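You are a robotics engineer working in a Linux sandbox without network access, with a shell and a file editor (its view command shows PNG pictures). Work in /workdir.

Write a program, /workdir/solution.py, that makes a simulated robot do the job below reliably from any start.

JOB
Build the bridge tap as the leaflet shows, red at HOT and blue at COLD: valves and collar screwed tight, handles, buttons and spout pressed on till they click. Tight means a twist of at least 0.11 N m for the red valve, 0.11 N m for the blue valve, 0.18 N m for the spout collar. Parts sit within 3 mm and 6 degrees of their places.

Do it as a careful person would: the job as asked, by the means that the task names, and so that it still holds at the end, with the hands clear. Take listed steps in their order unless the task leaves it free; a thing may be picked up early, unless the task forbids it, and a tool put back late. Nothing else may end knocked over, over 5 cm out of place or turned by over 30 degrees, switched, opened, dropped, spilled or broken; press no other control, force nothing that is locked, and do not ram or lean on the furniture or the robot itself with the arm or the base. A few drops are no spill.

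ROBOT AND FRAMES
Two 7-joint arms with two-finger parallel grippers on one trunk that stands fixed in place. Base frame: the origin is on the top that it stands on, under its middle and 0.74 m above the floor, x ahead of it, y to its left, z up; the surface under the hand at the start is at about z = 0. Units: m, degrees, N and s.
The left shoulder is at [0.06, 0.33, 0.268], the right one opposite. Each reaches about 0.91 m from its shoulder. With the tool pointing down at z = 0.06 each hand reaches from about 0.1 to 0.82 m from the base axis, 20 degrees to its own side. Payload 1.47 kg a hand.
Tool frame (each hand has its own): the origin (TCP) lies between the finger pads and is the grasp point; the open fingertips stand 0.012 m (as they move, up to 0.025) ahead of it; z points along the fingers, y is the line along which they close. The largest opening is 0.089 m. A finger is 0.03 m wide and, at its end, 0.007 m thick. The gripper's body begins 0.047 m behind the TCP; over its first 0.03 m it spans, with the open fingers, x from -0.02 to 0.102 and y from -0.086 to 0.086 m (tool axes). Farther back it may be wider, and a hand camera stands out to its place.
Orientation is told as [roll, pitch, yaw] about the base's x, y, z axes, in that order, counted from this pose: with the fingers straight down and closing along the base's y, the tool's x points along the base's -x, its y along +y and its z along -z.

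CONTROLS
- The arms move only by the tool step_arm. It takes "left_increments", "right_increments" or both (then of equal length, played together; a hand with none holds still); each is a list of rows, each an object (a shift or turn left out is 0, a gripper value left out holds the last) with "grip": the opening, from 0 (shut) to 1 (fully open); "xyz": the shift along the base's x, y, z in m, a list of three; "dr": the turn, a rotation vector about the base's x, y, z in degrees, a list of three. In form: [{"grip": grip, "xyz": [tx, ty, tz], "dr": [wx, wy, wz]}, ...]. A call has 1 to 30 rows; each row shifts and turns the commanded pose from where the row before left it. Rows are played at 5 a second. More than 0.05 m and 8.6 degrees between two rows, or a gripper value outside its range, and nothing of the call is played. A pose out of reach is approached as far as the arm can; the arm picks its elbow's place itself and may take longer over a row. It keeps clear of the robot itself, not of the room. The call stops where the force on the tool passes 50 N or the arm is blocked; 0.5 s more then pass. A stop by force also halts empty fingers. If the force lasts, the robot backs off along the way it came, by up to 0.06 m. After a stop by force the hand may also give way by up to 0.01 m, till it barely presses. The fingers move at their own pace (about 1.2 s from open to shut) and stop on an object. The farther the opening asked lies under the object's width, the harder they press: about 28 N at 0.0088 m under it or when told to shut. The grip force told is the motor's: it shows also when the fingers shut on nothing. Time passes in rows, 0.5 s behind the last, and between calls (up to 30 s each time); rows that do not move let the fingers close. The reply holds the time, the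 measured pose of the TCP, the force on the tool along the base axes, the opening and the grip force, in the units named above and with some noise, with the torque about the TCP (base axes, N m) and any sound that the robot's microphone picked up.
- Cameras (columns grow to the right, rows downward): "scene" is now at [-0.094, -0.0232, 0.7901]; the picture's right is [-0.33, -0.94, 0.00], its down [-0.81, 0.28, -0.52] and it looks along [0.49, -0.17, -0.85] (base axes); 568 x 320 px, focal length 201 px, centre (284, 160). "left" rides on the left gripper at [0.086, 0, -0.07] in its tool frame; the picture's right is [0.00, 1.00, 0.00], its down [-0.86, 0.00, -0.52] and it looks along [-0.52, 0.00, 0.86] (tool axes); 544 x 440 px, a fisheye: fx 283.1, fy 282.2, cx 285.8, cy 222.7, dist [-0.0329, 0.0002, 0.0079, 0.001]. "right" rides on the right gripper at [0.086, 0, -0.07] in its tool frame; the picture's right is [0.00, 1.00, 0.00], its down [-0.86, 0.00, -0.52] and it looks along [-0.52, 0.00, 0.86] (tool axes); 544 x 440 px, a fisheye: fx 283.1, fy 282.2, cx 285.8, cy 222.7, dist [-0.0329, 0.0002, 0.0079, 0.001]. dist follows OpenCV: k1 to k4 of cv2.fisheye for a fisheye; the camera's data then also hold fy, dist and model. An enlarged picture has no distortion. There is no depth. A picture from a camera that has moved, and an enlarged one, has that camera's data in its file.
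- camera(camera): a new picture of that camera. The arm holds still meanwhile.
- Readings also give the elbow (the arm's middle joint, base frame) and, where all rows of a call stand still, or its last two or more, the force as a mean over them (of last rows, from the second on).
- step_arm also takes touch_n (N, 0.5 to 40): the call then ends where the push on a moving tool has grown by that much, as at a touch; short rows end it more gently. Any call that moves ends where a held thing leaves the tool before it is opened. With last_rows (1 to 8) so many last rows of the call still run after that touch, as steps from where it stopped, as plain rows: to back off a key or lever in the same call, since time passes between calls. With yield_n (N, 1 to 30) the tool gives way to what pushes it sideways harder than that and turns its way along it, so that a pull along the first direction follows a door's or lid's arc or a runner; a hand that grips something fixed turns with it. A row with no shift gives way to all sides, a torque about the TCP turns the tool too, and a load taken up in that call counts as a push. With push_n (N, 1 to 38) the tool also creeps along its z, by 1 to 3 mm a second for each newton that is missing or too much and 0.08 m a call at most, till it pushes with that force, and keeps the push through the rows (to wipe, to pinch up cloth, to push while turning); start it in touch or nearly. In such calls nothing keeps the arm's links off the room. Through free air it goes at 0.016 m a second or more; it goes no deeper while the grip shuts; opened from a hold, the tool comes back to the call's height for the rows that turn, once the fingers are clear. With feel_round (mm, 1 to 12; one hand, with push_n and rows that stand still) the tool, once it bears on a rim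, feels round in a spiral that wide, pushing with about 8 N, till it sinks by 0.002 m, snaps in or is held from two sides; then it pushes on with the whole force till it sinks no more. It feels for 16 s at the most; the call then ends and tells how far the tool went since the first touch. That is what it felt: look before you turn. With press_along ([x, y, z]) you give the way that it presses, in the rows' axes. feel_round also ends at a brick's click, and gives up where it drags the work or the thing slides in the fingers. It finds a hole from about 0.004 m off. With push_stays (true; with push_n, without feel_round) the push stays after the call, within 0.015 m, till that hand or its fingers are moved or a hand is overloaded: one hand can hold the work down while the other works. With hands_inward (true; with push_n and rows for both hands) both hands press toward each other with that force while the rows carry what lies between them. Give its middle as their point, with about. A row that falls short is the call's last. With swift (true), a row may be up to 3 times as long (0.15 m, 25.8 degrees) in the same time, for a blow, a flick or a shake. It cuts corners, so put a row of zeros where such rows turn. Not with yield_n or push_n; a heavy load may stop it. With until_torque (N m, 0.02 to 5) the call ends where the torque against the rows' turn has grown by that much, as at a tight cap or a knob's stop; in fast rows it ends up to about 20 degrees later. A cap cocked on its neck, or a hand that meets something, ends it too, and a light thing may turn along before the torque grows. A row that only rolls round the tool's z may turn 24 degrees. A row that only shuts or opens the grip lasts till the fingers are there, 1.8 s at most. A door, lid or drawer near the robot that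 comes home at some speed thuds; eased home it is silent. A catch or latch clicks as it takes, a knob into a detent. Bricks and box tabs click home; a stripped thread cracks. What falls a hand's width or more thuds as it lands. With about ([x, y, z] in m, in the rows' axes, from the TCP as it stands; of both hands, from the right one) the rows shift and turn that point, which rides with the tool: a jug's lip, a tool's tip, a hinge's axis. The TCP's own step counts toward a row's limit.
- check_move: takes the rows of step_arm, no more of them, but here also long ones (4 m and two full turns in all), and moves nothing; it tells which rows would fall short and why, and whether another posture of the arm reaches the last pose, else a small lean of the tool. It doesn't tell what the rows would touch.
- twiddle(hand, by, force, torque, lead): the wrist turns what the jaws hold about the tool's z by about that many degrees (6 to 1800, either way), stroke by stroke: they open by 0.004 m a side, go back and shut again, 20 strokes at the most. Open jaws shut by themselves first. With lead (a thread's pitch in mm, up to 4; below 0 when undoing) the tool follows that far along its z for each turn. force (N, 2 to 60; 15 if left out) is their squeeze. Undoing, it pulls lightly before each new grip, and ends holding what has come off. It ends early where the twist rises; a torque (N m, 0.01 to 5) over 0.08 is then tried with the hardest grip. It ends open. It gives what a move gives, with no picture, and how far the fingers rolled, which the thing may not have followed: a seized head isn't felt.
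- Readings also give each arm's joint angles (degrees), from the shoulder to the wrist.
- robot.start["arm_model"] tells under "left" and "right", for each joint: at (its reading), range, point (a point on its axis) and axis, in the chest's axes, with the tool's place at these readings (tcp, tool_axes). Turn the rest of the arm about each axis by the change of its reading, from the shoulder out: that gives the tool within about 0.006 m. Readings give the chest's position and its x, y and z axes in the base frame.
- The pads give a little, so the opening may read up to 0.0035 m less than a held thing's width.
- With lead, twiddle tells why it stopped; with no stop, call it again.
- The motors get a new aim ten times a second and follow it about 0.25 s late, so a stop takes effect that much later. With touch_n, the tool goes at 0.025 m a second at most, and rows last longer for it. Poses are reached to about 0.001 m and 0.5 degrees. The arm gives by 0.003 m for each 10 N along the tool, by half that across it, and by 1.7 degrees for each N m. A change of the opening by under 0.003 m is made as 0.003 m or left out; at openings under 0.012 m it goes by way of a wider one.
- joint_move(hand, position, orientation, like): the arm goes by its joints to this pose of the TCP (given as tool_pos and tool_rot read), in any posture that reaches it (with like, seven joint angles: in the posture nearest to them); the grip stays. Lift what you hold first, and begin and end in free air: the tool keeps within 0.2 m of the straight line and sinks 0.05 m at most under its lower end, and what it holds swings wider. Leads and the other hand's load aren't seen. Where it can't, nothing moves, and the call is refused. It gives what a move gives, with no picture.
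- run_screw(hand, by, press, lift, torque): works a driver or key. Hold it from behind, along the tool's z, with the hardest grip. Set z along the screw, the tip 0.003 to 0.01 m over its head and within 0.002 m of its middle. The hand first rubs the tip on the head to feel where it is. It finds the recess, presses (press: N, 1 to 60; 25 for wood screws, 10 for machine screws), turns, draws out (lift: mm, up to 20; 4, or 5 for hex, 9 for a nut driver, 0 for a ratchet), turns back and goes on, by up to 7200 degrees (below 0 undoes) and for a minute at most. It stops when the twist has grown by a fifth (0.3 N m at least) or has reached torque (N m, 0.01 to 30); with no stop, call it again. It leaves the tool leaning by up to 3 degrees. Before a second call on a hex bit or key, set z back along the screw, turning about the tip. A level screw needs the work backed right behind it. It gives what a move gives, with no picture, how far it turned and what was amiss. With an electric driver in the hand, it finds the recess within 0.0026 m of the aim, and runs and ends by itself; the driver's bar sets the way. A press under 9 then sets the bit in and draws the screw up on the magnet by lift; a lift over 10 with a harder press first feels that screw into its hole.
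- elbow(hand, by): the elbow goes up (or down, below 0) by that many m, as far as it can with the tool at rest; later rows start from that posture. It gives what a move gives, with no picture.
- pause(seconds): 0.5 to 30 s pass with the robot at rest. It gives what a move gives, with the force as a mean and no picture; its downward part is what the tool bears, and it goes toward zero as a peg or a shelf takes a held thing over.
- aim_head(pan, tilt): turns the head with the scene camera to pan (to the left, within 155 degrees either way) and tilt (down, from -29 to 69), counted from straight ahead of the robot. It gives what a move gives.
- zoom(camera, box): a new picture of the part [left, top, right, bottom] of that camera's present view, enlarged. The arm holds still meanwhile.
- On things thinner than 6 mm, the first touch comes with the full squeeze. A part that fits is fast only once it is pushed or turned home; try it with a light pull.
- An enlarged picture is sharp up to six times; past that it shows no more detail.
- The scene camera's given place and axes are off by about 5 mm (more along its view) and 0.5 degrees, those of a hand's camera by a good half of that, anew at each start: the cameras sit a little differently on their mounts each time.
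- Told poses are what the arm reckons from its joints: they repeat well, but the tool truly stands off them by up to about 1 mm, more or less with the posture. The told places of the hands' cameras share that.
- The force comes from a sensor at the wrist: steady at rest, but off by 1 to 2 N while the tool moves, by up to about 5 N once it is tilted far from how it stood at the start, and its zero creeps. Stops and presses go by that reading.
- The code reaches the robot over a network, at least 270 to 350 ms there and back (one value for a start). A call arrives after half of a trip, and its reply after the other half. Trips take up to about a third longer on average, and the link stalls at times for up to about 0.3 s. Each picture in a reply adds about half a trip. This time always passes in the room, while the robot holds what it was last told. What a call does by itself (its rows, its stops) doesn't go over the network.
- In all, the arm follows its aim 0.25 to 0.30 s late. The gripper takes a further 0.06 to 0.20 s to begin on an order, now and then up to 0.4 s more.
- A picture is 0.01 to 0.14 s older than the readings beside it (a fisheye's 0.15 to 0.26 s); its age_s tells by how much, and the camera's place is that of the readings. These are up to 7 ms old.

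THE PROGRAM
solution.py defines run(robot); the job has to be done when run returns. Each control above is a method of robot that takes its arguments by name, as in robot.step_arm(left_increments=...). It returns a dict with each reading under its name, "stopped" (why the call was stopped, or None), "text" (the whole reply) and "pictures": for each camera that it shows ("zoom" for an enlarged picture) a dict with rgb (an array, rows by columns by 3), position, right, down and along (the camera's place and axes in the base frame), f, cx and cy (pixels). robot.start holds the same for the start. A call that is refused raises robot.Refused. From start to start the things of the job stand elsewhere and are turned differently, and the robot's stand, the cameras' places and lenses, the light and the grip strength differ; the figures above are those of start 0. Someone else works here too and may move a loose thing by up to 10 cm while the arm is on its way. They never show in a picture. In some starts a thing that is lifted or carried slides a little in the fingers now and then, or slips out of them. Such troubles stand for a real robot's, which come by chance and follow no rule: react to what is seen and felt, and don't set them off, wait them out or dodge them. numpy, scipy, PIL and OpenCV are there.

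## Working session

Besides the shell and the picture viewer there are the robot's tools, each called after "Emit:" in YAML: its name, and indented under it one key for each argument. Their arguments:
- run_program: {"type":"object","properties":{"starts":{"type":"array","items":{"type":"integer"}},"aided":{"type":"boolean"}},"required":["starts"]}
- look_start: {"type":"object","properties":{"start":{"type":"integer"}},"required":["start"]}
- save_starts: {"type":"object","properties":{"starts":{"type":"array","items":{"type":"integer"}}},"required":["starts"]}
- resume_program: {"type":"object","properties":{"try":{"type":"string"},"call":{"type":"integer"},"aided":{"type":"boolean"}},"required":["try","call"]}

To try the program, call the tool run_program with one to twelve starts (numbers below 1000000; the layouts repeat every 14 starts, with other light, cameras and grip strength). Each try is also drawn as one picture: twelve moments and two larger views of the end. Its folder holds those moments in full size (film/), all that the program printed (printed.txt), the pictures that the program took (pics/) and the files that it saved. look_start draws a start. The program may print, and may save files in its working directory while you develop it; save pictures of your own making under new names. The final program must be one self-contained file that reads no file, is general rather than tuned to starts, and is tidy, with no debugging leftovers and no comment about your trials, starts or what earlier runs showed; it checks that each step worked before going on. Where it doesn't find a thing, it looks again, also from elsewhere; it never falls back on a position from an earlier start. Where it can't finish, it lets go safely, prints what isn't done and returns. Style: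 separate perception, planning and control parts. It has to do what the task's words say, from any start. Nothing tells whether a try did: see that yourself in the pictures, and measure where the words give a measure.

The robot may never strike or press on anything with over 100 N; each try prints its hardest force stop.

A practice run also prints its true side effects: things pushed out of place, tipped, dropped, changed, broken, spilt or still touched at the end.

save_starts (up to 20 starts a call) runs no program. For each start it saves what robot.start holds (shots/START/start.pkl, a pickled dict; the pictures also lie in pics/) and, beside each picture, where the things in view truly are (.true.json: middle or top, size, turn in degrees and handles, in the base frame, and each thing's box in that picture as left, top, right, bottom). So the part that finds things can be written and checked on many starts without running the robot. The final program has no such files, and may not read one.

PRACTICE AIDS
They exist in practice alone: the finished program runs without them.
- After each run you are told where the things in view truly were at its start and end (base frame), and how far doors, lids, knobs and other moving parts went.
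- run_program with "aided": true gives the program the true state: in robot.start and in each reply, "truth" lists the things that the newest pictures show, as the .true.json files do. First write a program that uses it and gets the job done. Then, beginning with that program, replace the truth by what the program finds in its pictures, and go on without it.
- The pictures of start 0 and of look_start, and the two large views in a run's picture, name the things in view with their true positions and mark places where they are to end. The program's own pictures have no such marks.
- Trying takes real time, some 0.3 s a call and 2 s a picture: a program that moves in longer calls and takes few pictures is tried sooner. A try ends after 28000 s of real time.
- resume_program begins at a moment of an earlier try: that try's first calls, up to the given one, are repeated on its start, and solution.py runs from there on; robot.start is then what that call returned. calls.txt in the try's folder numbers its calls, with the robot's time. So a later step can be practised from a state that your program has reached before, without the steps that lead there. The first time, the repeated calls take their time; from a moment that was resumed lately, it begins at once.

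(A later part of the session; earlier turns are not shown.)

```bash
cd /workdir && cat src/g_grasp.py src/h_control.py
```

```text
HOVER = 0.05


@functools.lru_cache(maxsize=None)
def grasps_of(kind, hold, fine):
    """Tool poses in a part's frame, their costs, and for each the number of its direction."""
    tip, line, found = fingertip(hold.width), hold.line, []
    anchors = line[12::12] if hold is BY_PIPE else line.mean(0, keepdims=True)
    depths = (2.5, 4, 6, 8.5, 12, 16) if fine else (4, 6, 8.5, 12, 16, 22)
    across = (0,) if hold is BY_BALLS else range(-15, 16, 3) if fine else (0, -6, 6, -11, 11)
    offsets = np.array([(x * MM, 0, depth * MM - tip) for depth in depths for x in across])
    frames = hold.frames or about_axis(*range(0, 360, 6 if fine else 20))
    for way, (frame, tilt) in enumerate(itertools.product(frames, range(-165, 181, 15))):
        axes = frame @ TOOL_DOWN @ spin((0, 1, 0), tilt)
        places = (anchors[:, None] + offsets @ axes.T).reshape(-1, 3)
        x, y, z = np.moveaxis((line - places[:, None]) @ axes, 2, 0)
        on = (np.abs(x) < 0.0135) & (np.abs(y) < hold.width / 2 + 0.001) & (z < tip - 0.002) & (z > tip - 0.036)
        count = np.maximum(on.sum(1), 1)
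        edge = np.maximum((z * on).sum(1) / count - tip + 0.008, 0) + 0.3 * np.abs((x * on).sum(1)) / count
        costs = 1 - np.minimum(count, 24) / min(len(line), 24) + 60 * edge + 2 * np.tile(offsets[:, 2] + tip, len(anchors))
        poses = np.tile(pose(axes=axes), (len(places), 1, 1))
        poses[:, :3, 3] = places
        good = on.sum(1) >= hold.cover
        found.append((poses[good], costs[good], np.full(good.sum(), way)))
    return [np.concatenate(column) for column in zip(*found)]


def backed(tool, distance=HOVER):
    """The pose from which the open hand comes to a grasp, and to which it withdraws."""
    return shifted(tool, distance * unit(UP - tool[:3, 2]))


def pickable(thing, hold, fine):
    """The grasps of a thing that come from above, with their costs and directions."""
    grasps, costs, ways = grasps_of(thing.kind, hold, fine)
    tools = thing.place @ grasps
    slopes = np.abs(tools[:, 2, :3])
    lowest = tools[:, 2, 3] - slopes @ (0.012, hold.width / 2 + 0.008, fingertip(hold.width))
    good = (tools[:, 2, 2] < -0.45) & (slopes[:, 1] < (0.75 if fine and thing.place[2, 2] < 0.7 else 0.3)) & (lowest > 0)
    return grasps[good], (costs + 2.5 * (1 + tools[:, 2, 2]) + 4 * slopes[:, 1])[good], ways[good]


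def tightness(space, tools):
    """The cost of how near the gripper comes to things at these grasps and on its way to them and away."""
    costs = np.zeros(len(tools))
    for away in (lambda T: T, lambda T: backed(T, HOVER / 3), backed, lambda T: raised(T, HOVER / 2)):
        free = np.isfinite(costs)
        if free.any():
            room = space.hand_clearance(np.array([away(T) for T in tools[free]]))
            costs[free] += np.where(room > 0, 200 * np.maximum(0.004 - room, 0), np.inf)
    return costs


def pick_chain(tool):
    return [backed(tool), tool, raised(tool, HOVER)]


def place_chain(tool, rise):
    return [raised(tool, rise), raised(tool, rise / 2), tool, backed(tool)]


@dataclass
class Transfer:
    """A way to take a thing and put it elsewhere: the grasp, the posture to begin from, the opening and the goals."""
    cost: float = np.inf
    hold: Hold = None
    grasp: np.ndarray = None
    posture: np.ndarray = None
    gap: float = 0.0
    goals: np.ndarray = None


def lean_costs(goals, grasps):
    """For each goal and grasp, the cost of holding the tool other than pointing down; it may not point up."""
    slope = goals[:, 2, :3] @ grasps[:, :3, 2].T
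    return np.where(slope < 0.1, 1 + slope, np.inf)


def plan_placing(space, now, grasp, goals, rise):
    """Of the goals for a held part, the best one, the posture above it and the cost."""
    leans = lean_costs(goals, grasp[None])[:, 0]
    goals = goals[leans < leans.min() + 0.02]
    goals = goals[space.hand_clearance(goals @ grasp) > 0] if len(goals) else goals
    for batch in (goals[k::1 + len(goals) // 10] for k in range(min(len(goals), 1 + len(goals) // 10))):
        postures, costs = space.postures([place_chain(T @ grasp, rise) for T in batch], now)
        if np.isfinite(costs).any():
            return batch[costs.argmin()], postures[costs.argmin()], costs.min()
    return None, None, np.inf


def plan_transfer(space, now, thing, hold, goals, rise, fine):
    """A good way for an arm to take a thing to one of some poses."""
    best, tried = Transfer(), 0
    grasps, costs, ways = pickable(thing, hold, fine)
    if len(grasps) == 0 or len(goals) == 0:
        return best
    costs = costs + lean_costs(goals, grasps).min(0)
    costs[~space.within_reach(thing.place @ grasps)] = np.inf
    lowest = {way: costs[ways == way].min() for way in np.unique(ways[np.isfinite(costs)])}
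    queue = sorted(lowest, key=lowest.get)
    for batch in (queue[k:k + 18] for k in range(0, len(queue), 18)):
        if lowest[batch[0]] + 1 > best.cost or tried >= 12:
            break
        index = np.flatnonzero(np.isin(ways, batch))
        costs[index] += tightness(space, thing.place @ grasps[index])
        index = index[np.argsort(costs[index])][:np.isfinite(costs[index]).sum()]
        leaders = index[np.unique(ways[index], return_index=True)[1]]
        postures, efforts = space.postures([pick_chain(thing.place @ grasps[i]) for i in leaders], now)
        for k in np.argsort(costs[leaders] + efforts)[:np.isfinite(efforts).sum()]:
            if costs[leaders[k]] + efforts[k] + 0.6 > best.cost or tried >= (3 if best.hold else 12):
                break
            fitting = (i for i in index[ways[index] == ways[leaders[k]]]
                       if space.hand_clearance(goals[lean_costs(goals, grasps[[i]])[:, 0].argsort()[:24]] @ grasps[i]).max() > 0)
            i = next(fitting, None)
            if i is not None:
                tried += 1
                total = costs[i] + efforts[k] + plan_placing(space, postures[k], grasps[i], goals, rise)[2]
                if total < best.cost:
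                    best = Transfer(total, hold, grasps[i], postures[k], space.gap, goals)
    return best


def alike(kind, T):
    """The poses in which a part does as well as in this one."""
    return np.array([T @ turned(UP, turn) for turn in range(0, 360, kind.period if kind.period > 60 else 20)])


def free_spots(table, obstacles, near, avoid, count=5):
    """Places on the table with room around them, as close to a point as may be and apart from one to avoid."""
    cells = table.cells(0.02)
    cells = cells[(table.inside(cells) > 0.1) & (np.linalg.norm(cells - avoid, axis=1) > 0.03)]
    room = obstacles.clearance(np.c_[cells + UP * 0.02, np.zeros(len(cells))], 0.09)
    costs, spots = np.linalg.norm(cells - near, axis=1) + 4 * (0.09 - room), []
    costs[room < 0.045] = np.inf
    while len(spots) < count and np.isfinite(costs).any():
        spots.append(cells[costs.argmin()])
        costs[np.linalg.norm(cells - spots[-1], axis=1) < 0.1] = np.inf
    return spots


def put_downs(kind, spots):
    """Sets of poses in which a part may be let go on the table at these spots, the most useful first."""
    lying = [(90, roll) for roll in range(30 if kind.period else 0, 360, kind.period or 20)]
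    if kind is SPOUT:
        options = [kind.falls]
    elif kind is HANDLE:
        options = [kind.rests, [(50, roll) for roll in range(45, 360, 90)], kind.falls]
    else:
        options = [kind.rests, lying, kind.falls[1:]] if kind.falls else [lying]
    for option in options:
        axes = [spin(UP, turn) @ spin((0, 1, 0), tilt) @ spin(UP, roll)
                for tilt, roll in option for turn in range(0, 360, 45)]
        yield np.array([settled(kind.shape, pose(spot - R @ kind.shape.middle, R), 0.0005) for spot in spots for R in axes])


def plan_strokes(space, now, grips):
    """For turning a part by the last joint from one of these grips: the cost, the posture to begin from and the stroke."""
    postures, costs = space.postures([[raised(T, HOVER), T] for T in grips], now, steady=True)
    for stroke in (240, 120, 60):
        for i in np.argsort(costs)[:np.isfinite(costs).sum()]:
            low = space.arm.solve(grips[i], postures[[i]])[0][0]
            sweep = np.outer(np.linspace(-stroke / 2, stroke / 2, stroke // 10 + 1), np.eye(7)[6]) * space.arm.roll
            if abs(low[6]) + stroke / 2 < 152 and space.clearance(np.vstack([low + sweep, postures[[i]] + sweep[0]])).min() > 0:
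                return costs[i] + 240 / stroke, postures[i] + sweep[0], stroke
    return np.inf, None, 0


# ======================================================================
# CONTROL
# ======================================================================

FULL_GAP = 0.0888
DOWN = [0.0, 0.0, -1.0]


def camera_pose(picture):
    return pose(picture["position"], axes_from(picture["along"], picture["right"]))


class Link:
    """The line to the robot; it keeps the newest readings and counts the clicks that are heard."""

    def __init__(self, robot):
        self.robot, self.readings, self.clicks = robot, dict(robot.start), 0
        self.hands = [Hand(self, side) for side in HANDS]

    def call(self, name, **arguments):
        try:
            reply = getattr(self.robot, name)(**arguments)
        except self.robot.Refused as refusal:
            raise Refusal(f"{name} was refused: {refusal}") from None
        self.readings.update(reply)
        self.clicks += any(sound in str(reply.get("heard")) for sound in ("snap", "click"))
        return reply


class Hand:
    """One arm with its gripper and its camera. load is the thing that it holds, placed in the tool frame."""

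    def __init__(self, link, side):
        self.link, self.side, self.load = link, side, None
        start = link.robot.start
        self.arm = Arm(start["arm_model"][side], pose(start["chest position"], np.transpose(start["chest axes"])))
        self.lens = start["pictures"][side]
        self.told_mount = inverse(self.tool) @ camera_pose(self.lens)
        self.mount = self.told_mount

    def reading(self, name):
        return np.array(self.link.readings[f"{self.side}_{name}"], float)

    @property
    def tool(self):
        turn = Rotation.from_euler("xyz", self.reading("tool_rot"), degrees=True)
        return pose(self.reading("tool_pos"), turn.as_matrix() @ TOOL_DOWN)

    @property
    def joints(self):
        return self.reading("joint angles")

    @property
    def gap(self):
        return float(self.reading("finger_gap"))

    @property
    def force(self):
        return self.reading("contact_force")

    @property
    def other(self):
        return next(hand for hand in self.link.hands if hand is not self)

    @property
    def spheres(self):
        return self.arm.spheres(self.joints, self.gap)

    @property
    def held(self):
        """The thing in the fingers, placed in the base frame."""
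        return Thing(self.load.kind, self.tool @ self.load.place)

    @property
    def empty(self):
        return self.gap < 0.008

    def checked(self, reply, may_stop=False):
        """Whether a move was stopped; it is trouble if it may not be, or if the load is lost."""
        if self.load and (self.empty or "left the tool" in (reply["stopped"] or "")):
            raise Trouble(f"the {self.load.kind.name} slipped out of the fingers")
        if reply["stopped"] and not may_stop:
            raise Trouble(f"the {self.side} arm was stopped: {reply['stopped']}")
        return bool(reply["stopped"])

    def play(self, rows, **options):
        """Plays rows; true if one of the options ended them."""
        return self.checked(self.link.call("step_arm", **{f"{self.side}_increments": rows}, **options), bool(options))

    def glide(self, goal, stride=0.02, **options):
        """Moves the tool straight to a pose."""
        step = difference(goal, self.tool)
        turn = np.degrees(step[3:])
        count = int(np.clip(np.ceil(max(np.linalg.norm(step[:3]) / stride, np.linalg.norm(turn) / 8)), 1, 28))
        return self.play([{"xyz": (step[:3] / count).tolist(), "dr": (turn / count).tolist()}] * count, **options)

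    def creep(self, goal):
        """Moves the tool gently to a pose, where nothing should be in its way."""
        if self.glide(goal, 0.005, touch_n=7):
            self.relieve()
            raise Trouble(f"the {self.side} hand met something")

    def settle(self, goal):
        """Brings the tool as exactly as it can to a pose that is close by."""
        for _ in range(3):
            step = difference(goal, self.tool)
            if np.linalg.norm(step[:3]) < 0.00035 and np.linalg.norm(step[3:]) < np.radians(0.35):
                break
            self.glide(goal, 0.01)

    def shift(self, shift):
        self.play([{"xyz": [float(v) for v in shift]}, {}, {}])

    def relieve(self, zero=np.zeros(3)):
        """Gives way till little force is left on the tool."""
        for _ in range(4):
            if np.linalg.norm(self.force - zero) > 4:
                self.shift((self.force - zero) * (0.00013, 0.00013, 0.0003))

    def grip(self, gap):
        self.play([{"grip": float(np.clip(gap / FULL_GAP, 0, 1))}])

    def swing(self, posture):
        """Goes by the joints to a posture."""
        goal = self.arm.tool([posture])[0]
        with warnings.catch_warnings():
            warnings.simplefilter("ignore")
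            turn = Rotation.from_matrix(goal[:3, :3] @ TOOL_DOWN).as_euler("xyz", degrees=True)
        self.checked(self.link.call("joint_move", hand=self.side, position=goal[:3, 3].tolist(),
                                    orientation=turn.tolist(), like=[float(q) for q in posture]))

    def follow(self, route, hop):
        """Follows a route in hops so short that the joints go straight."""
        for a, b in zip(route, route[1:]):
            for posture in np.linspace(a, b, 2 + int(np.abs(b - a) @ JOINT_SWEEP / hop))[1:]:
                self.swing(posture)
        self.play([{}])

    def press(self, zero):
        """Presses down harder and harder till something clicks; true if it did."""
        clicks, top = self.link.clicks, self.tool[2, 3]
        for _ in range(16):
            force = self.force - zero
            if self.link.clicks > clicks or np.linalg.norm(force) > 43 or self.tool[2, 3] < top - 0.006:
                break
            self.shift(force * (0.0001, 0.0001, 0) - UP * (0.003 if force[2] < 10 else 0.0015))
        self.relieve(zero)
        return self.link.clicks > clicks

    def turn(self, degrees, pitch, pace, **options):
        """Turns the tool clockwise about the vertical, following a thread; gives how far it went."""
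        count, before = int(np.ceil(abs(degrees) / pace)), heading(self.tool[:3, 0])
        row = {"dr": [0, 0, -degrees / count], "xyz": [0, 0, -pitch * degrees / count / 360]}
        self.play([row] * count + [{}, {}] * (count == 1), **options)
        return degrees / 2 + wrap(before - heading(self.tool[:3, 0]) - degrees / 2)

    def pixel_of(self, point):
        """Where a point is in the fisheye picture."""
        x, y, z = apply(inverse(self.tool @ self.mount), point)
        off = np.arctan2(np.hypot(x, y), z)
        bent = off * (1 + sum(k * off ** (2 * n + 2) for n, k in enumerate(self.lens["dist"])))
        return np.array([self.lens["cx"], self.lens["cy"]]) + self.lens["f"] * bent * unit([x, y])

    def picture(self, centre, half):
        """An enlarged picture of a square of the fisheye picture."""
        centre = np.clip(centre, half, np.array(self.lens["rgb"].shape[1::-1]) - half)
        box = [int(v) for v in np.r_[centre - half, centre + half]]
        return self.link.call("zoom", camera=self.side, box=box)["pictures"]["zoom"]

    def zoom(self, centre, half):
        picture = self.picture(centre, half)
        tool, own = camera_pose(picture) @ inverse(self.told_mount), self.spheres
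        own = own[np.linalg.norm(own[:, :3] - apply(tool, (0, 0, 0.01)), axis=1) > 0.04 + 0.3 * self.gap]
        return View(picture, tool @ self.mount, np.vstack([own, self.other.spheres]),
                    [(fingers_shape(self.gap), tool)])

    def framing(self, point, radius):
        """The middle and half size of the square that shows what is within a radius of a point."""
        distance = np.linalg.norm(point - (self.tool @ self.mount)[:3, 3])
        return self.pixel_of(point), np.clip(self.lens["f"] * np.arctan(radius / distance), 40, 170)

    def look(self, point, radius):
        return self.zoom(*self.framing(point, radius))

    def look_about(self):
        """A view of most of what the camera can see."""
        centre, half = np.array([self.lens["cx"], self.lens["cy"]]), 0.35 * self.lens["f"]
        return stitched([self.zoom(centre + 0.97 * half * np.array(corner), half)
                         for corner in itertools.product((-1, 1), (-1, 1))])

    def calibrate(self):
        """Finds where the camera truly sits, from the look of the fingers; true if they were made out."""
        shots = []
        for gap in (FULL_GAP, 0.04, 0.016):
            self.grip(gap)
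            self.play([{}])
            shots.append((self.picture(*self.framing(apply(self.tool, (0, 0, 0.005)), 0.03 + gap / 2)), self.gap))
        mount, share = true_mount(self.told_mount, shots)
        if share > 0.7:
            self.mount = mount
        return share > 0.7
```

```bash
cd /workdir && cat src/i_crew.py src/j_job.py
```

```text
class Crew:
    """Moves the two arms through the world, one at a time while the other waits, and looks at things."""

    def __init__(self, robot):
        self.link, self.rng = Link(robot), np.random.default_rng(0)
        self.hands, scene = self.link.hands, robot.start["pictures"]["scene"]
        view = View(scene, camera_pose(scene), np.vstack([hand.spheres for hand in self.hands]))
        table = find_table(view, np.array([hand.arm.shoulder for hand in self.hands]))
        self.world, self.calibrated = World(table), set()
        self.cells = table.cells(0.035)
        self.interest = np.exp(-(np.linalg.norm(self.cells - table.place[:3, 3] / 2, axis=1) / 0.7) ** 2)
        self.berths = {hand: plan_berth(self.space(hand, FULL_GAP, hand.other.spheres), hand.joints, table,
                                        np.array([hand.other.arm.shoulder, table.place[:3, 3]])) for hand in self.hands}

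    def space(self, hand, gap, other=None, load=None):
        """The free space of a hand; unless its spheres are given, the other arm is taken to be at its berth."""
        other = hand.other.arm.spheres(self.berths[hand.other], hand.other.gap) if other is None else other
        return Space(hand.arm, other, self.world.blocks, gap, load, -1.0 if self.world.leaflet else 0.27)

    def travel(self, hand, posture):
        load = cover_of(*hand.load.screen) if hand.load else None
        for hop in (0.9, 0.4, 0.2):
            route = self.space(hand, hand.gap, hand.other.spheres, load).route(hand.joints, posture, self.rng)
            try:
                if route is not None:
                    return hand.follow(route, hop)
            except Refusal:
                continue
        raise Trouble(f"the {hand.side} arm found no way")

    def park(self, hand):
        if np.abs(hand.joints - self.berths[hand]).max() > 12:
            self.travel(hand, self.berths[hand])

    def send(self, hand, posture, gap=None):
        """Gets the other arm out of the way, sets the fingers and takes an arm to a posture."""
        self.park(hand.other)
        if gap is not None and gap < hand.gap:
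            hand.grip(gap)
        self.travel(hand, posture)
        if gap is not None and gap > hand.gap + 0.002:
            hand.grip(gap)

    def go_looking(self, hands, eyes, cells, interest):
        """Takes one of the hands to where it sees most of interest; gives it and the cells in sight."""
        screens, options = Obstacles(blocks_of(self.world.fixed) + MAST.blocks), []
        for hand in hands:
            gain, posture, seen = best_lookout(self.space(hand, LOOKING_GAP), hand.joints, screens, eyes, cells, interest)
            waiting = np.abs(hand.joints - self.berths[hand]).max() < 12
            options.append((gain * (0.9 if waiting else 1), hand, posture, seen))
        gain, hand, posture, seen = max(options, key=lambda option: option[0])
        if gain == 0:
            return None, None
        self.send(hand, posture, LOOKING_GAP)
        if hand not in self.calibrated and hand.calibrate():
            self.calibrated.add(hand)
        return hand, seen

    def look_wide(self, hands, height):
        """A view of the part of the table that has been seen least, or None."""
        hand, seen = self.go_looking(hands, self.world.table.cells(0.14) + UP * height, self.cells, self.interest)
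        if hand is None:
            return None
        self.interest = self.interest * np.where(seen, 0.1, 1)
        self.interest /= self.interest.max()
        return hand.look_about()

    def inspect(self, point):
        """Looks at the table around a point from near by; gives the loose things that are seen there."""
        foot, turn = point * (1, 1, 0), self.rng.uniform(0, 60)
        ring = [level(turn + 60 * k) for k in range(6)]
        cells = np.array([foot] + [foot + radius * way for radius in (0.02, 0.045, 0.09) for way in ring])
        interest = np.repeat((4.0, 1.5, 0.7, 0.3), (1, 6, 6, 6))
        for height, radius in ((0.29, 0.06), (0.4, 0.15)):
            eyes = np.array([point + radius * way + UP * height for way in ring])
            hand, seen = self.go_looking(self.hands, eyes, cells, interest)
            if hand is not None and seen[0]:
                return self.world.update(hand.look(point, 0.14))
        return []

    def survey(self):
        """Finds the tap, the leaflet and as many of the other things as can be found."""
        world, views = self.world, []
        for count in range(8):
            view = self.look_wide([self.hands[count]] if count < 2 else self.hands, 0.5)
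            if view is not None and world.learn_ground(view):
                views.append(view)
            if world.tap is None and count >= 1:
                world.find_fixtures(views[-4:])
            while world.tap and views:
                world.update(views.pop(0))
            if world.tap and (count >= 3 or not world.missing()):
                break
        if world.tap is None:
            raise Trouble("the tap with its labels was not found")
        if not world.known(SPOUT):
            with contextlib.suppress(Trouble):
                self.locate(SPOUT, looks=3)

    def wonder_about(self, point):
        """Makes the next wide looks go to the surroundings of a point first."""
        self.interest = 0.05 + np.exp(-(np.linalg.norm(self.cells - point * (1, 1, 0), axis=1) / 0.2) ** 2)

    def locate(self, kind, choice=0, looks=14):
        """A loose thing of a kind, freshly seen from near by."""
        world, checked = self.world, []
        for count in range(looks):
            known = world.known(kind)
            hints = [thing.middle for thing in world.loose if thing.kind is kind.bed or thing.trust < 1]
            hints = [hint for hint in hints if all(apart(hint, point) > 0.05 for point in checked)]
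            if known:
                thing = known[choice % len(known) if known[-1].trust > 1 else 0]
                found = [new for new in self.inspect(thing.middle) if new.kind is kind]
                if found:
                    return max(found, key=lambda new: new.trust - 4 * apart(new.middle, thing.middle))
                self.wonder_about(thing.middle)
                thing.trust -= 1
                if thing.trust < -0.5:
                    world.forget(thing)
            elif hints and count % 3 != 1:
                checked.append(hints[0])
                self.inspect(hints[0])
            else:
                view = self.look_wide(self.hands, 0.5 if count < 5 else 0.36)
                if count >= 4:
                    world.fallen.add(kind)
                if view is not None:
                    world.update(view)
        raise Trouble(f"the {kind.name} was not found")


# ======================================================================
# THE JOB
# ======================================================================

ATTEMPTS = 6
PLAY, LEAST_PLAY = 0.012, 0.007
CLEAR = 0.035


def let_go_height(seat):
    """The height of a part's foot when the fingers leave it; a valve drops the last of its way."""
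    return seat.mouth - 0.008 if seat.kind.period == 60 else seat.rest


def squared(kind, T, seat_pose):
    """The pose on a seat that takes the least turning of a part that is now at T."""
    off = heading((seat_pose[:3, :3].T @ T[:3, :3])[:, 0])
    return seat_pose @ turned(UP, off - wrap(off, kind.period) if kind.period > 60 else off)


def from_above(T, height, gap):
    """The tool pointing down the axis of a thing at T, with its fingertips at a height above the foot."""
    return T @ pose(UP * (height + fingertip(gap)), TOOL_DOWN)


class Fitter:
    """Puts the parts on the tap. fast holds the seats whose parts have clicked or are tight."""

    def __init__(self, crew):
        self.crew, self.world, self.hands = crew, crew.world, crew.hands
        self.fast, self.screwed = set(), {}

    def install(self, seat):
        """Does one step of the leaflet, and tries again where something goes wrong."""
        for attempt in range(ATTEMPTS):
            try:
                if seat not in self.world.mounted:
                    self.bring(seat, attempt)
                if seat.pitch and seat not in self.fast:
                    self.screw(seat)
                if seat.clicks and seat not in self.fast:
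                    self.press(seat)
                return
            except Trouble as trouble:
                last = trouble
                self.recover(seat)
        raise last

    def bring(self, seat, attempt):
        """Fetches a part and sets it on its seat; one that cannot go there at once is first put down elsewhere."""
        moved = False
        for _ in range(5):
            thing = self.crew.locate(seat.kind, attempt)
            hand, transfer, direct = self.choose(thing, seat, moved)
            if not self.pick(hand, thing, transfer):
                continue
            if direct:
                return self.insert(hand, seat, transfer)
            self.put_down(hand, transfer.goals, transfer.gap)
            moved = True
        raise Trouble(f"the {seat.kind.name} could not be picked up")

    def spots(self, avoid):
        obstacles = Obstacles(blocks_of(self.world.things) + MAST.blocks
                              + [(pose(hand.arm.shoulder * (1, 1, 0)), (0, 0, 0.3), 0.13) for hand in self.hands])
        return free_spots(self.world.table, obstacles, self.world.tap.place[:3, 3], avoid * (1, 1, 0))

    def choose(self, thing, seat, moved):
        """The hand and the transfer for a thing, and whether it takes it to its seat or to a free spot."""
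        kind, height = thing.kind, let_go_height(seat)
        ways = [(False, True), (False, False), (True, True), (True, False)]
        for fine, direct in sorted(ways, key=lambda way: moved and not way[1]):
            sets = [alike(kind, self.world.seat_pose(seat, height))] if direct else put_downs(kind, self.spots(thing.middle))
            for goals in sets:
                options = [(hand, plan_transfer(self.crew.space(hand, hold.width + (LEAST_PLAY if fine else PLAY)),
                                                hand.joints, thing, hold, goals,
                                                seat.mouth + CLEAR - height if direct else HOVER, fine))
                           for hand in self.hands for hold in kind.holds[:1 if direct else None]]
                hand, transfer = min(options, key=lambda option: option[1].cost)
                if transfer.hold:
                    return hand, transfer, direct
        raise Trouble(f"the {kind.name} cannot be reached")

    def pick(self, hand, thing, transfer):
        """Takes a thing up; false if it is no longer where it was seen."""
        self.crew.send(hand, transfer.posture, transfer.gap)
        seen = [new for new in self.world.update(hand.look(thing.middle, max(0.07, thing.kind.shape.radius)))
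                if new.kind is thing.kind and np.linalg.norm(new.middle - thing.middle) < 0.012
                and angle(new.place[:3, 2], thing.place[:3, 2]) < 15]
        if not seen:
            return False
        spun = heading((thing.place[:3, :3].T @ seen[0].place[:3, :3])[:, 0])
        place = seen[0].place @ turned(UP, -(spun - wrap(spun, thing.kind.period) if thing.kind.period > 60 else spun))
        tool = place @ transfer.grasp
        if self.crew.space(hand, transfer.gap).hand_clearance(tool[None])[0] < -0.0012:
            return False
        hand.glide(backed(tool))
        hand.creep(backed(tool, 0.02))
        hand.settle(backed(tool, 0.02))
        hand.creep(tool)
        hand.grip(0)
        if not transfer.hold.least - 0.004 < hand.gap < transfer.hold.width + 0.0025:
            hand.grip(transfer.gap)
            raise Trouble(f"the {thing.kind.name} did not come between the fingers as it should")
        self.world.forget(seen[0])
        hand.load = Thing(thing.kind, inverse(hand.tool) @ place)
        hand.load.place[1, 3] -= hand.load.place[1, :3] @ transfer.hold.line[0] + hand.load.place[1, 3] if transfer.hold is not BY_ENDS else 0
        way = place[:3, 2] if place[2, 2] > 0.9 else UP
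        hand.glide(shifted(hand.tool, way * HOVER), 0.012)
        self.look_at_load(hand)
        return True

    def look_at_load(self, hand, view=None):
        """Finds how a part sits in the fingers now."""
        held = hand.held
        view = view or hand.look(apply(held.place, UP * 0.02) if held.kind is SPOUT else held.middle, 0.045)
        tool = view.screens[0][1]
        thing, share = in_fingers(view, Thing(held.kind, tool @ hand.load.place), tool)
        if share > 0.4:
            hand.load = Thing(held.kind, inverse(tool) @ thing.place)

    def carry(self, hand, goals, rise, gap):
        """Takes a held part to above one of the goals, and gives that goal."""
        goal, posture, _ = plan_placing(self.crew.space(hand, gap), hand.joints, inverse(hand.load.place), goals, rise)
        if goal is None:
            raise Trouble(f"the {hand.load.kind.name} cannot be set down as it is held")
        self.crew.send(hand, posture)
        return goal

    def release(self, hand, gap):
        """Opens the fingers and withdraws them; gives the thing as it was let go."""
        thing, hand.load = hand.held, None
        hand.grip(gap)
        hand.creep(backed(hand.tool, 0.025))
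        hand.glide(backed(hand.tool, 0.025))
        return thing

    def put_down(self, hand, goals, gap):
        goal = self.carry(hand, goals, HOVER, gap)
        self.look_at_load(hand)
        tool = goal @ inverse(hand.load.place)
        hand.glide(raised(tool, 0.02))
        hand.glide(raised(tool, -0.002), 0.003, touch_n=3)
        thing = self.release(hand, gap)
        self.world.loose.append(thing)
        if thing.place[2, 2] < 0.95:
            self.world.fallen.add(thing.kind)

    def aim(self, hand, seat):
        """Lines a held part up with its seat, just above it; gives by how much higher the seat seems."""
        for _ in range(3):
            foot = hand.held.place[:3, 3]
            view = hand.look((foot + self.world.seat_pose(seat, seat.mouth)[:3, 3]) / 2 + UP * 0.006, 0.055)
            self.look_at_load(hand, view)
            rise, share = self.world.align(view, seat, [hand.held.screen])
            if share <= 0.4:
                raise Trouble("the tap was not made out")
            goal = squared(seat.kind, hand.held.place, self.world.seat_pose(seat, seat.mouth + rise + 0.012))
            step = difference(goal, hand.held.place)
            hand.settle(goal @ inverse(hand.load.place))
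            if np.linalg.norm(step[:3]) < 0.003 and np.linalg.norm(step[3:]) < np.radians(3):
                break
        return rise

    def insert(self, hand, seat, transfer):
        height = let_go_height(seat)
        self.carry(hand, transfer.goals, seat.mouth + CLEAR - height, transfer.gap)
        hand.glide(raised(hand.tool, -0.012), 0.005, touch_n=5)
        rise, zero = self.aim(hand, seat), hand.force
        for attempt in range(3):
            if attempt:
                hand.play([{}] * 3, push_n=8, feel_round=4, press_along=DOWN)
            hand.glide(raised(hand.tool, height + rise - 0.0015 - hand.held.place[2, 3]), 0.003, touch_n=4)
            if hand.held.place[2, 3] - rise < height + 0.002:
                break
        else:
            hand.relieve(zero)
            raise Trouble(f"the {seat.name} did not go in")
        if seat.clicks and hand.press(zero):
            self.fast.add(seat)
        hand.relieve(zero)
        self.world.mounted[seat] = self.release(hand, transfer.gap)
        self.check(hand, seat)

    def check(self, hand, seat):
        """Makes sure that a part is on its seat, as a hand sees it from where it is; gives the seat's seeming rise."""
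        world, height = self.world, seat.home if seat in self.fast else seat.rest
        height -= 0 if seat in self.fast else self.screwed.get(seat, 0) / 360 * seat.pitch
        world.mounted.pop(seat, None)
        place = world.seat_pose(seat, height)
        view = hand.look(apply(place, UP * 0.015), 0.06)
        rise, _ = world.align(view, seat, [(seat.kind.shape, place)])
        thing, support = world.on_seat(view, seat, height + rise - 0.002, seat.mouth + rise)
        thing.place[2, 3] -= rise
        off = thing.place[2, 3] - height
        if support < 0.3 and seat not in self.fast:
            world.fallen.add(seat.kind)
            raise Trouble(f"the {seat.name} is not on its seat")
        world.mounted[seat] = Thing(seat.kind, squared(seat.kind, thing.place, world.seat_pose(seat, height)))
        if abs(off) > 0.003:
            raise Trouble(f"the {seat.name} does not sit right")
        return rise

    def screw(self, seat):
        """Screws a part tight, stroke by stroke."""
        hold, gap = seat.kind.holds[0], seat.kind.holds[0].width + 0.009
        height, step = (0.0225, 60) if seat.kind.period else (0.01, 20)

        def grips(rise):
            place = raised(self.world.mounted[seat].place, rise)
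            return np.array([from_above(place @ turned(UP, turn), height, hold.least) for turn in range(0, 360, step)])

        plans = [(hand, *plan_strokes(self.crew.space(hand, gap), hand.joints, grips(0))) for hand in self.hands]
        hand, _, posture, stroke = min(plans, key=lambda plan: plan[1])
        if posture is None:
            raise Trouble(f"the {seat.name} cannot be reached for turning")
        self.crew.send(hand, posture, gap)
        options = grips(self.check(hand, seat))
        grip = options[(options[:, :3, 0] @ hand.tool[:3, 0]).argmax()]
        if not seat.kind.period:
            grip = pose(grip[:3, 3], axes_from(-UP, hand.tool[:3, 0]))
        hand.glide(raised(grip, 0.025))
        hand.creep(grip)
        while seat not in self.fast:
            hand.settle(grip)
            went = self.stroke(hand, seat, stroke)
            hand.grip(gap)
            if seat not in self.fast:
                grip = raised(grip, -went / 360 * seat.pitch)
                hand.turn(-went, 0, 24)
        hand.glide(raised(hand.tool, HOVER), 0.01)
        self.check(hand, seat)

    def stroke(self, hand, seat, stroke):
        """Grips a part and turns it through a stroke or till it is tight: briskly at first, by feel near the end."""
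        hold, zero, went = seat.kind.holds[0], hand.reading("moment")[2], 0.0
        thread, before = (seat.rest - seat.home) / seat.pitch * 360, self.screwed.get(seat, 0)
        if before > thread + 400:
            raise Trouble(f"the {seat.name} does not get tight")
        hand.grip(0)
        if not hold.least - 0.004 < hand.gap < hold.width + 0.0025:
            raise Trouble(f"the {seat.name} was not gripped as it should be")
        twist, easy = 0.0, 4
        while went < stroke - 2.5:
            free = min(stroke, thread - 60 - before) - went
            if free > 15 and easy >= 4:
                went, easy = went + hand.turn(free, seat.pitch, 20, until_torque=0.1), 0
            else:
                went += hand.turn(min(stroke - went, 5 if twist < 0.05 else 3 if twist < seat.tight else 1.5), seat.pitch, 20)
                twist = hand.reading("moment")[2] - zero
                easy = easy + 1 if twist < 0.05 else 0
            self.screwed[seat] = before + went
            if twist > 2.4 * seat.tight:
                self.fast.add(seat)
                break
        return went

    def press(self, seat):
        """Presses a part home with the shut fingertips."""
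        thing = self.world.mounted[seat]
        top = thing.kind.shape.cloud[:, 2].max()
        at = thing.place @ pose((0.05 if seat.kind is SPOUT else 0, 0, 0))
        tools = [from_above(at @ turned(UP, turn), top + 0.003, 0) for turn in range(0, 360, 30)]
        plans = [(hand, *self.crew.space(hand, 0).postures([[raised(T, HOVER), T] for T in tools], hand.joints))
                 for hand in self.hands]
        hand, postures, costs = min(plans, key=lambda plan: plan[2].min())
        if not np.isfinite(costs).any():
            raise Trouble(f"the {seat.name} cannot be reached for pressing")
        self.crew.send(hand, postures[costs.argmin()], 0)
        rise, zero = self.check(hand, seat), hand.force
        tool = shifted(tools[costs.argmin()], self.world.mounted[seat].place[:3, 3] - thing.place[:3, 3] + UP * rise)
        hand.glide(raised(tool, 0.005))
        hand.glide(raised(tool, -0.008), 0.003, touch_n=4)
        if hand.press(zero):
            self.fast.add(seat)
        hand.glide(raised(tool, HOVER))
        self.check(hand, seat)
        if seat not in self.fast:
            raise Trouble(f"the {seat.name} did not click")

    def recover(self, seat):
        """After trouble: gets the hands free and clear of things, and sets down what they still hold."""
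        for hand in self.hands:
            with contextlib.suppress(Trouble):
                self.free(hand, seat)

    def free(self, hand, seat):
        load, hand.load = hand.load, None
        hand.play([{}] * 5)
        if load and hand.empty:
            self.world.fallen.add(load.kind)
            self.crew.wonder_about(hand.tool[:3, 3])
        elif load:
            hand.load = load
        elif hand.reading("grasp_force") > 5 and not hand.empty:
            hand.grip(hand.gap + LEAST_PLAY)
        if self.crew.space(hand, hand.gap).hand_clearance(hand.tool[None])[0] < 0.02:
            hand.glide(raised(hand.tool, HOVER) if hand.load else backed(hand.tool), 0.005, touch_n=15)
        if hand.load:
            goals = np.vstack(list(put_downs(load.kind, self.spots(np.zeros(3))))[:2])
            self.put_down(hand, goals, hand.gap + PLAY)


def run(robot):
    todo, fitter = list(SEATS), None
    try:
        fitter = Fitter(Crew(robot))
        fitter.crew.survey()
        while todo:
            fitter.install(todo[0])
            todo.pop(0)
        print("The tap is built.")
    except Trouble as trouble:
        print(f"Stopped because {trouble}. Not done: {', '.join(seat.name for seat in todo)}.")
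    for hand in fitter.hands if fitter else ():
        with contextlib.suppress(Trouble):
            fitter.crew.park(hand)
```

```bash
cd /workdir; cat exp/debug.py; cat t22.py; cat rp.py; cat ed.py
```

```text
# ---- development logging (not part of the final program) ----
import pickle, time, builtins, traceback
np.set_printoptions(precision=4, suppress=True, linewidth=220)
_out = open('out.txt', 'w'); _D = dict(views=[], events=[], link=None, zooms=0)
def _log(*a): builtins.print('%6.1f' % (_D['link'].readings['t'] if _D['link'] else 0), *a, file=_out, flush=True)
def _mm(v): return '[' + ' '.join('%.1f' % (1000 * x) for x in np.ravel(v)) + ']'
def _step(a, b): d = difference(a, b); return _mm(d[:3]) + '[' + ' '.join('%.1f' % x for x in np.degrees(d[3:])) + ']'
def _pack(t): return (t.kind.name, t.place.copy(), t.trust)
def _state(w): return dict(table=(w.table.place, w.table.half), tap=w.tap and _pack(w.tap), leaflet=w.leaflet and _pack(w.leaflet), hot=w.hot, loose=[_pack(t) for t in w.loose], mounted={SEATS.index(s): _pack(t) for s, t in w.mounted.items()}, fallen=[k.name for k in w.fallen])
def _event(kind, **k): _D['events'].append(dict(kind=kind, t=_D['link'].readings['t'], **k))
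def _wrap(owner, name):
    def deco(f):
        old = getattr(owner, name) if owner else globals()[name]
        new = lambda *a, **k: f(old, *a, **k)
        setattr(owner, name, new) if owner else globals().__setitem__(name, new)
    return deco
_calls = open('moves.txt', 'w')
@_wrap(Link, 'call')
def _(old, s, name, **k):
    _D['link'] = s; _D['n'] = _D.get('n', 0) + 1
    try: r = old(s, name, **k)
    except Refusal as e: _log('REFUSED', str(e)[:200]); raise
    if name == 'zoom': _D['zooms'] += 1
    else:
        h = k.get('hand') or ('left' if 'left_increments' in k else 'right'); rows = k.get(h + '_increments')
        builtins.print(_D['n'], r['t'], name[:4], h[0], (len(rows), {a: np.round(b, 4).tolist() for a, b in rows[0].items()}) if rows else np.round(k.get('like', [])), {a: b for a, b in k.items() if a in ('touch_n', 'until_torque', 'feel_round', 'push_n')} or '', '|', r[h + '_tool_pos'], r[h + '_tool_rot'], 'F', r[h + '_contact_force'], 'M', r[h + '_moment'], r[h + '_finger_gap'], r[h + '_grasp_force'], np.round(r[h + '_joint angles']), r.get('heard') or '', (r['stopped'] or '')[:150], file=_calls, flush=True)
        if r.get('heard'): _log('   heard', r['heard'], 'F', r[h + '_contact_force'])
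        if r['stopped'] and not any(w in r['stopped'] for w in ('touch', 'push on')): _log('   stopped', _D['n'], r['stopped'][:170])
    return r
@_wrap(Hand, 'zoom')
def _(old, s, *a):
    v = old(s, *a); v.id = _D['zooms']
    _D['views'].append(dict(id=v.id, f=v.f, cx=v.centre[0] + .5, cy=v.centre[1] + .5, camera=v.camera, body=v.body, tool=v.screens[0][1], gap=s.gap, hand=s.side, t=s.link.readings['t'])); return v
@_wrap(None, 'stitched')
def _(old, views): v = old(views); v.id = tuple(x.id for x in views); return v
@_wrap(None, 'true_mount')
def _(old, mount, shots): m, share = old(mount, shots); _log('mount', _step(m, mount), '%.2f' % share); return m, share
@_wrap(World, 'find_fixtures')
def _(old, w, views): old(w, views); _log('fixtures', w.tap and (_mm(w.tap.place[:2, 3]), round(heading(w.tap.place[:3, 0]), 1), w.hot), w.leaflet and _mm(w.leaflet.place[:2, 3]))
@_wrap(World, 'update')
def _(old, w, view):
    _event('update', view=view.id, world=_state(w)); t = time.process_time(); won = old(w, view)
    _log(' view', view.id, '%.1fs' % (time.process_time() - t), ', '.join('%s%s %.2f' % (t.kind.name.replace('index ', '').replace('swan neck ', ''), '' if usual(t) else '(fallen)', t.trust) for t in won), '| missing', [k.name for k in w.missing()] or ''); return won
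@_wrap(None, 'in_fingers')
def _(old, view, thing, tool):
    _event('held', view=view.id, thing=_pack(thing)); new, share = old(view, thing, tool)
    _log('  held', view.id, _step(inverse(tool) @ new.place, inverse(tool) @ thing.place), '%.2f' % share); return new, share
@_wrap(World, 'align')
def _(old, w, view, seat, screens=()):
    _event('align', view=view.id, world=_state(w), seat=SEATS.index(seat), screens=[p for _, p in screens]); a = w.seat_pose(seat, 0); rise, share = old(w, view, seat, screens)
    _log('  align', view.id, _mm((w.seat_pose(seat, 0) - a)[:2, 3]), '->', _mm(w.seat_pose(seat, 0)[:2, 3]), 'yaw %.2f rise %.1f share %.2f' % (heading(w.tap.place[:3, 0]), rise * 1000, share)); return rise, share
@_wrap(World, 'on_seat')
def _(old, w, view, seat, low, high):
    _event('on_seat', view=view.id, world=_state(w), seat=SEATS.index(seat), low=low, high=high); t, s = old(w, view, seat, low, high)
    _log('  on_seat', view.id, _step(t.place, w.seat_pose(seat, low + 0.002)), '%.2f' % s); return t, s
@_wrap(Fitter, 'install')
def _(old, f, seat): _D['world'] = f.world; _log('=====', seat.name, 'call', _D['n']); return old(f, seat)
@_wrap(Fitter, 'choose')
def _(old, f, thing, seat, moved):
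    t = time.process_time(); h, tr, d = old(f, thing, seat, moved)
    _log(' plan', _mm(thing.middle), h.side, 'direct' if d else 'RELAY', 'cost %.1f gap %.1f lean %.0f/%.0f' % (tr.cost, tr.gap * 1000, angle((thing.place @ tr.grasp)[:3, 2], -UP), angle(tr.grasp[:3, 2], -UP)), '%.1fs' % (time.process_time() - t)); return h, tr, d
@_wrap(Fitter, 'pick')
def _(old, f, h, thing, tr): ok = old(f, h, thing, tr); _log(' picked' if ok else ' NOT THERE', 'gap', h.gap, h.reading('grasp_force')); return ok
@_wrap(Fitter, 'release')
def _(old, f, h, gap): _log(' release foot', _mm(h.held.place[:3, 3]), 'F', h.force); return old(f, h, gap)
@_wrap(Fitter, 'stroke')
def _(old, f, h, seat, stroke):
    went = old(f, h, seat, stroke)
    if seat in f.fast: _log(' tight after %.0f' % f.screwed[seat], 'M', h.reading('moment'), 'F', h.force, h.gap, h.side)
    return went
@_wrap(Fitter, 'recover')
def _(old, f, seat):
    import sys; e = sys.exc_info(); _log('TROUBLE', e[1], [x.name for x in traceback.extract_tb(e[2]) if x.name not in ('_', '<lambda>')], 'call', _D['n']); _D['troubles'] = _D.get('troubles', 0) + 1; return old(f, seat)
_run = run
def run(robot):
    try: _run(robot)
    except Exception: _log(traceback.format_exc()); builtins.print('CRASH', traceback.format_exc()[-300:])
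    finally:
        _log('END troubles', _D.get('troubles', 0)); pickle.dump(dict(views=_D['views'], events=_D['events']), open('log.pkl', 'wb'))
"""planning on the true layouts with the real Crew/Fitter"""
from ds import *; import time,types
np.set_printoptions(precision=2,suppress=True,linewidth=220)
S=load(); TAPS={**{n:(0.23,-0.05,0) for n in (1,4,6,10)},**{n:(0.23,-0.25,0) for n in (2,7,9,11,12,13)},5:(0.23,-0.15,0),**{n:(0.3394,-0.297,45) for n in (0,3,8)}}
def setup(n):
    c=S.Crew(types.SimpleNamespace(start=pickle.load(open(f'shots/{n}/start.pkl','rb')))); w=c.world
    TT=true_things(S,n); w.leaflet=[t for t in TT if t.kind is S.LEAFLET][0]; w.loose=[t for t in TT if t is not w.leaflet]
    x,y,a=TAPS[n]; w.tap=S.Thing(S.TAP,S.pose((x,y,0),S.spin(S.UP,a))); w.hot=1
    for h in c.hands: put(h,c.berths[h])
    return c,S.Fitter(c)
def put(h,q): h.link.readings[h.side+'_joint angles']=list(q)
EX=[0]; _ex=S.Space.explore
def ex(s,*a): EX[0]+=1; return _ex(s,*a)
S.Space.explore=ex
def go(c,h,q,gap,load=None):
    put(h.other,c.berths[h.other]); EX[0]=0
    way=c.space(h,gap,None,load).route(h.joints,q,c.rng); s='NOWAY' if way is None else ('RRT' if EX[0] else 'ok')+'%.1f'%sum(np.abs(b-a)@S.JOINT_SWEEP for a,b in zip(way,way[1:]))
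    put(h,q); F=h.arm.frames([q])[0]
    return '%s e%s w%s %s'%(np.round(q).astype(int),S.apply(F[3],h.arm.points[3]),S.apply(F[5],h.arm.points[5]),s)
if __name__=='__main__':
  ONLY=os.environ.get('ONLY','')
  for n in [int(a) for a in sys.argv[1:]]:
    c,f=setup(n); w=c.world; print('--',n,'berths',[np.round(c.berths[h]).astype(int) for h in c.hands])
    for seat in S.SEATS:
      th=w.known(seat.kind)[0]; moved=False
      for rep in range(3 if ONLY in seat.name and (ONLY!='valve' or seat.pitch) else 0):
        t0=time.time(); h,tr,direct=f.choose(th,seat,moved); dt=time.time()-t0
        a=go(c,h,tr.posture,tr.gap); w.forget(th); hgt=seat.let_go if hasattr(seat,'let_go') else S.let_go_height(seat)
        goal,q,_=S.plan_placing(c.space(h,tr.gap),h.joints,tr.grasp,tr.goals,seat.mouth+S.CLEAR-hgt if direct else S.HOVER)
        b=go(c,h,q,tr.hold.width,S.cover_of(th.kind.shape,S.inverse(tr.grasp)))
        print('%-11s'%seat.kind.name[:11],th.middle[:2],h.side[0],'D' if direct else 'RELAY','%.1f'%tr.cost,'%.0f/%.0f'%(S.angle((th.place@tr.grasp)[:3,2],-S.UP),S.angle((goal@tr.grasp)[:3,2],-S.UP)),'%.0fs'%dt,a if os.environ.get('V') else a.split()[-1],'->',b,flush=True)
        if direct: break
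        th=S.Thing(th.kind,goal); w.loose.append(th); moved=True
      w.forget(th); w.mounted[seat]=S.Thing(seat.kind,w.seat_pose(seat,seat.home))
"""offline replay of a run's views"""
import glob,pickle,numpy as np,cv2,sys,os,re
from PIL import Image
from dev import *
S=load()
KINDS={k.name:k for k in S.BLOCKS+S.PARTS+(S.TAP,S.LEAFLET)}
class Run:
    def __init__(s,name):
        s.dir=sorted(glob.glob('/workdir/runs/*%s'%name))[-1] if not os.path.isdir('/workdir/runs/'+name) else '/workdir/runs/'+name
        d=pickle.load(open(s.dir+'/log.pkl','rb')); s.meta={v['id']:v for v in d['views']}; s.events=d['events']
        s.pics=sorted(glob.glob(s.dir+'/pics/*_zoom.png'),key=lambda f:int(os.path.basename(f).split('_')[0]))
    def rgb(s,i):
        f=s.dir+'/v%03d.jpg'%i
        return np.array(Image.open(f if os.path.exists(f) else s.pics[i-1]).convert('RGB'))
    def view(s,i):
        if isinstance(i,tuple): return S.stitched([s.view(k) for k in i])
        m=s.meta[i]
        v=S.View(dict(rgb=s.rgb(i),f=m['f'],cx=m['cx'],cy=m['cy']),m['camera'],m['body'],[(S.fingers_shape(m['gap']),m['tool'])]); v.id=i
        return v
    def event(s,kind,view):
        return next(e for e in s.events if e['kind']==kind and (e['view']==view or isinstance(e['view'],tuple) and view in e['view']))
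def thing(p): return S.Thing(KINDS[p[0]],p[1].copy(),p[2])
def world(d):
    w=S.World(S.Table(d['table'][0],*(2*d['table'][1]))); w.tap=d['tap'] and thing(d['tap']); w.leaflet=d['leaflet'] and thing(d['leaflet']); w.hot=d['hot']
    w.loose=[thing(p) for p in d['loose']]; w.mounted={S.SEATS[k]:thing(p) for k,p in d['mounted'].items()}; w.fallen={KINDS[n] for n in d['fallen']}
    return w
def montage(ims,cols,out='m.png',size=544):
    ims=[cv2.resize(i,(size,size),interpolation=cv2.INTER_AREA) if i.shape[:2]!=(size,size) else i for i in ims]
    while len(ims)%cols: ims.append(np.zeros_like(ims[0]))
    cv2.imwrite(out,np.vstack([np.hstack(ims[k:k+cols]) for k in range(0,len(ims),cols)]))
def show(r,i,overlay=True):
    ev=[e for e in r.events if e['view']==i or isinstance(e['view'],tuple) and i in e['view']]
    v=r.view(ev[0]['view'] if ev else i); im=draw(S,v,[],gamma=0.8); held=[]
    for e in ev if overlay else []:
        if e['kind']=='held':
            t,sh=S.in_fingers(v,thing(e['thing']),v.screens[0][1]); held=[t.screen]; draw(S,v,[t.screen],col=(255,255,0),im=im)
        if e['kind']=='align':
            w=world(e['world']); seat=S.SEATS[e['seat']]; sc=[(seat.kind.shape,p) for p in e['screens']]
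            w.align(v,seat,sc); draw(S,v,[t.screen for t in w.built],[t.screen for t in w.things]+sc,im=im)
        if e['kind']=='on_seat':
            w=world(e['world']); t,s=w.on_seat(v,S.SEATS[e['seat']],e['low'],e['high']); draw(S,v,[t.screen],[x.screen for x in w.built],col=(255,0,255),im=im)
        if e['kind']=='update':
            w=world(e['world']); draw(S,v,[t.screen for t in w.loose],col=(0,0,255),im=im); won=w.update(v); draw(S,v,[t.screen for t in won+w.fixed],im=im)
    cv2.putText(im,str(i),(5,20),0,0.7,(0,255,255),2)
    return im
if __name__=='__main__':
    a=sys.argv[1:]; plain='-p' in a; a=[x for x in a if x!='-p']; ims=[]
    for x in a:
        if not x.isdigit(): r=Run(x)
        else: ims.append(show(r,int(x),not plain))
    montage(ims,min(3,len(ims)) if len(ims)!=4 else 2)
def sub(f,a,b,n=1):
    f='/workdir/src/'+f; s=open(f).read(); assert s.count(a)>=1,(f,a); open(f,'w').write(s.replace(a,b) if n==0 else s.replace(a,b,n))
def between(f,a,b,new):
    f='/workdir/src/'+f; s=open(f).read(); i=s.index(a); j=s.index(b,i+1) if b else len(s); open(f,'w').write(s[:i]+new+s[j:])
```

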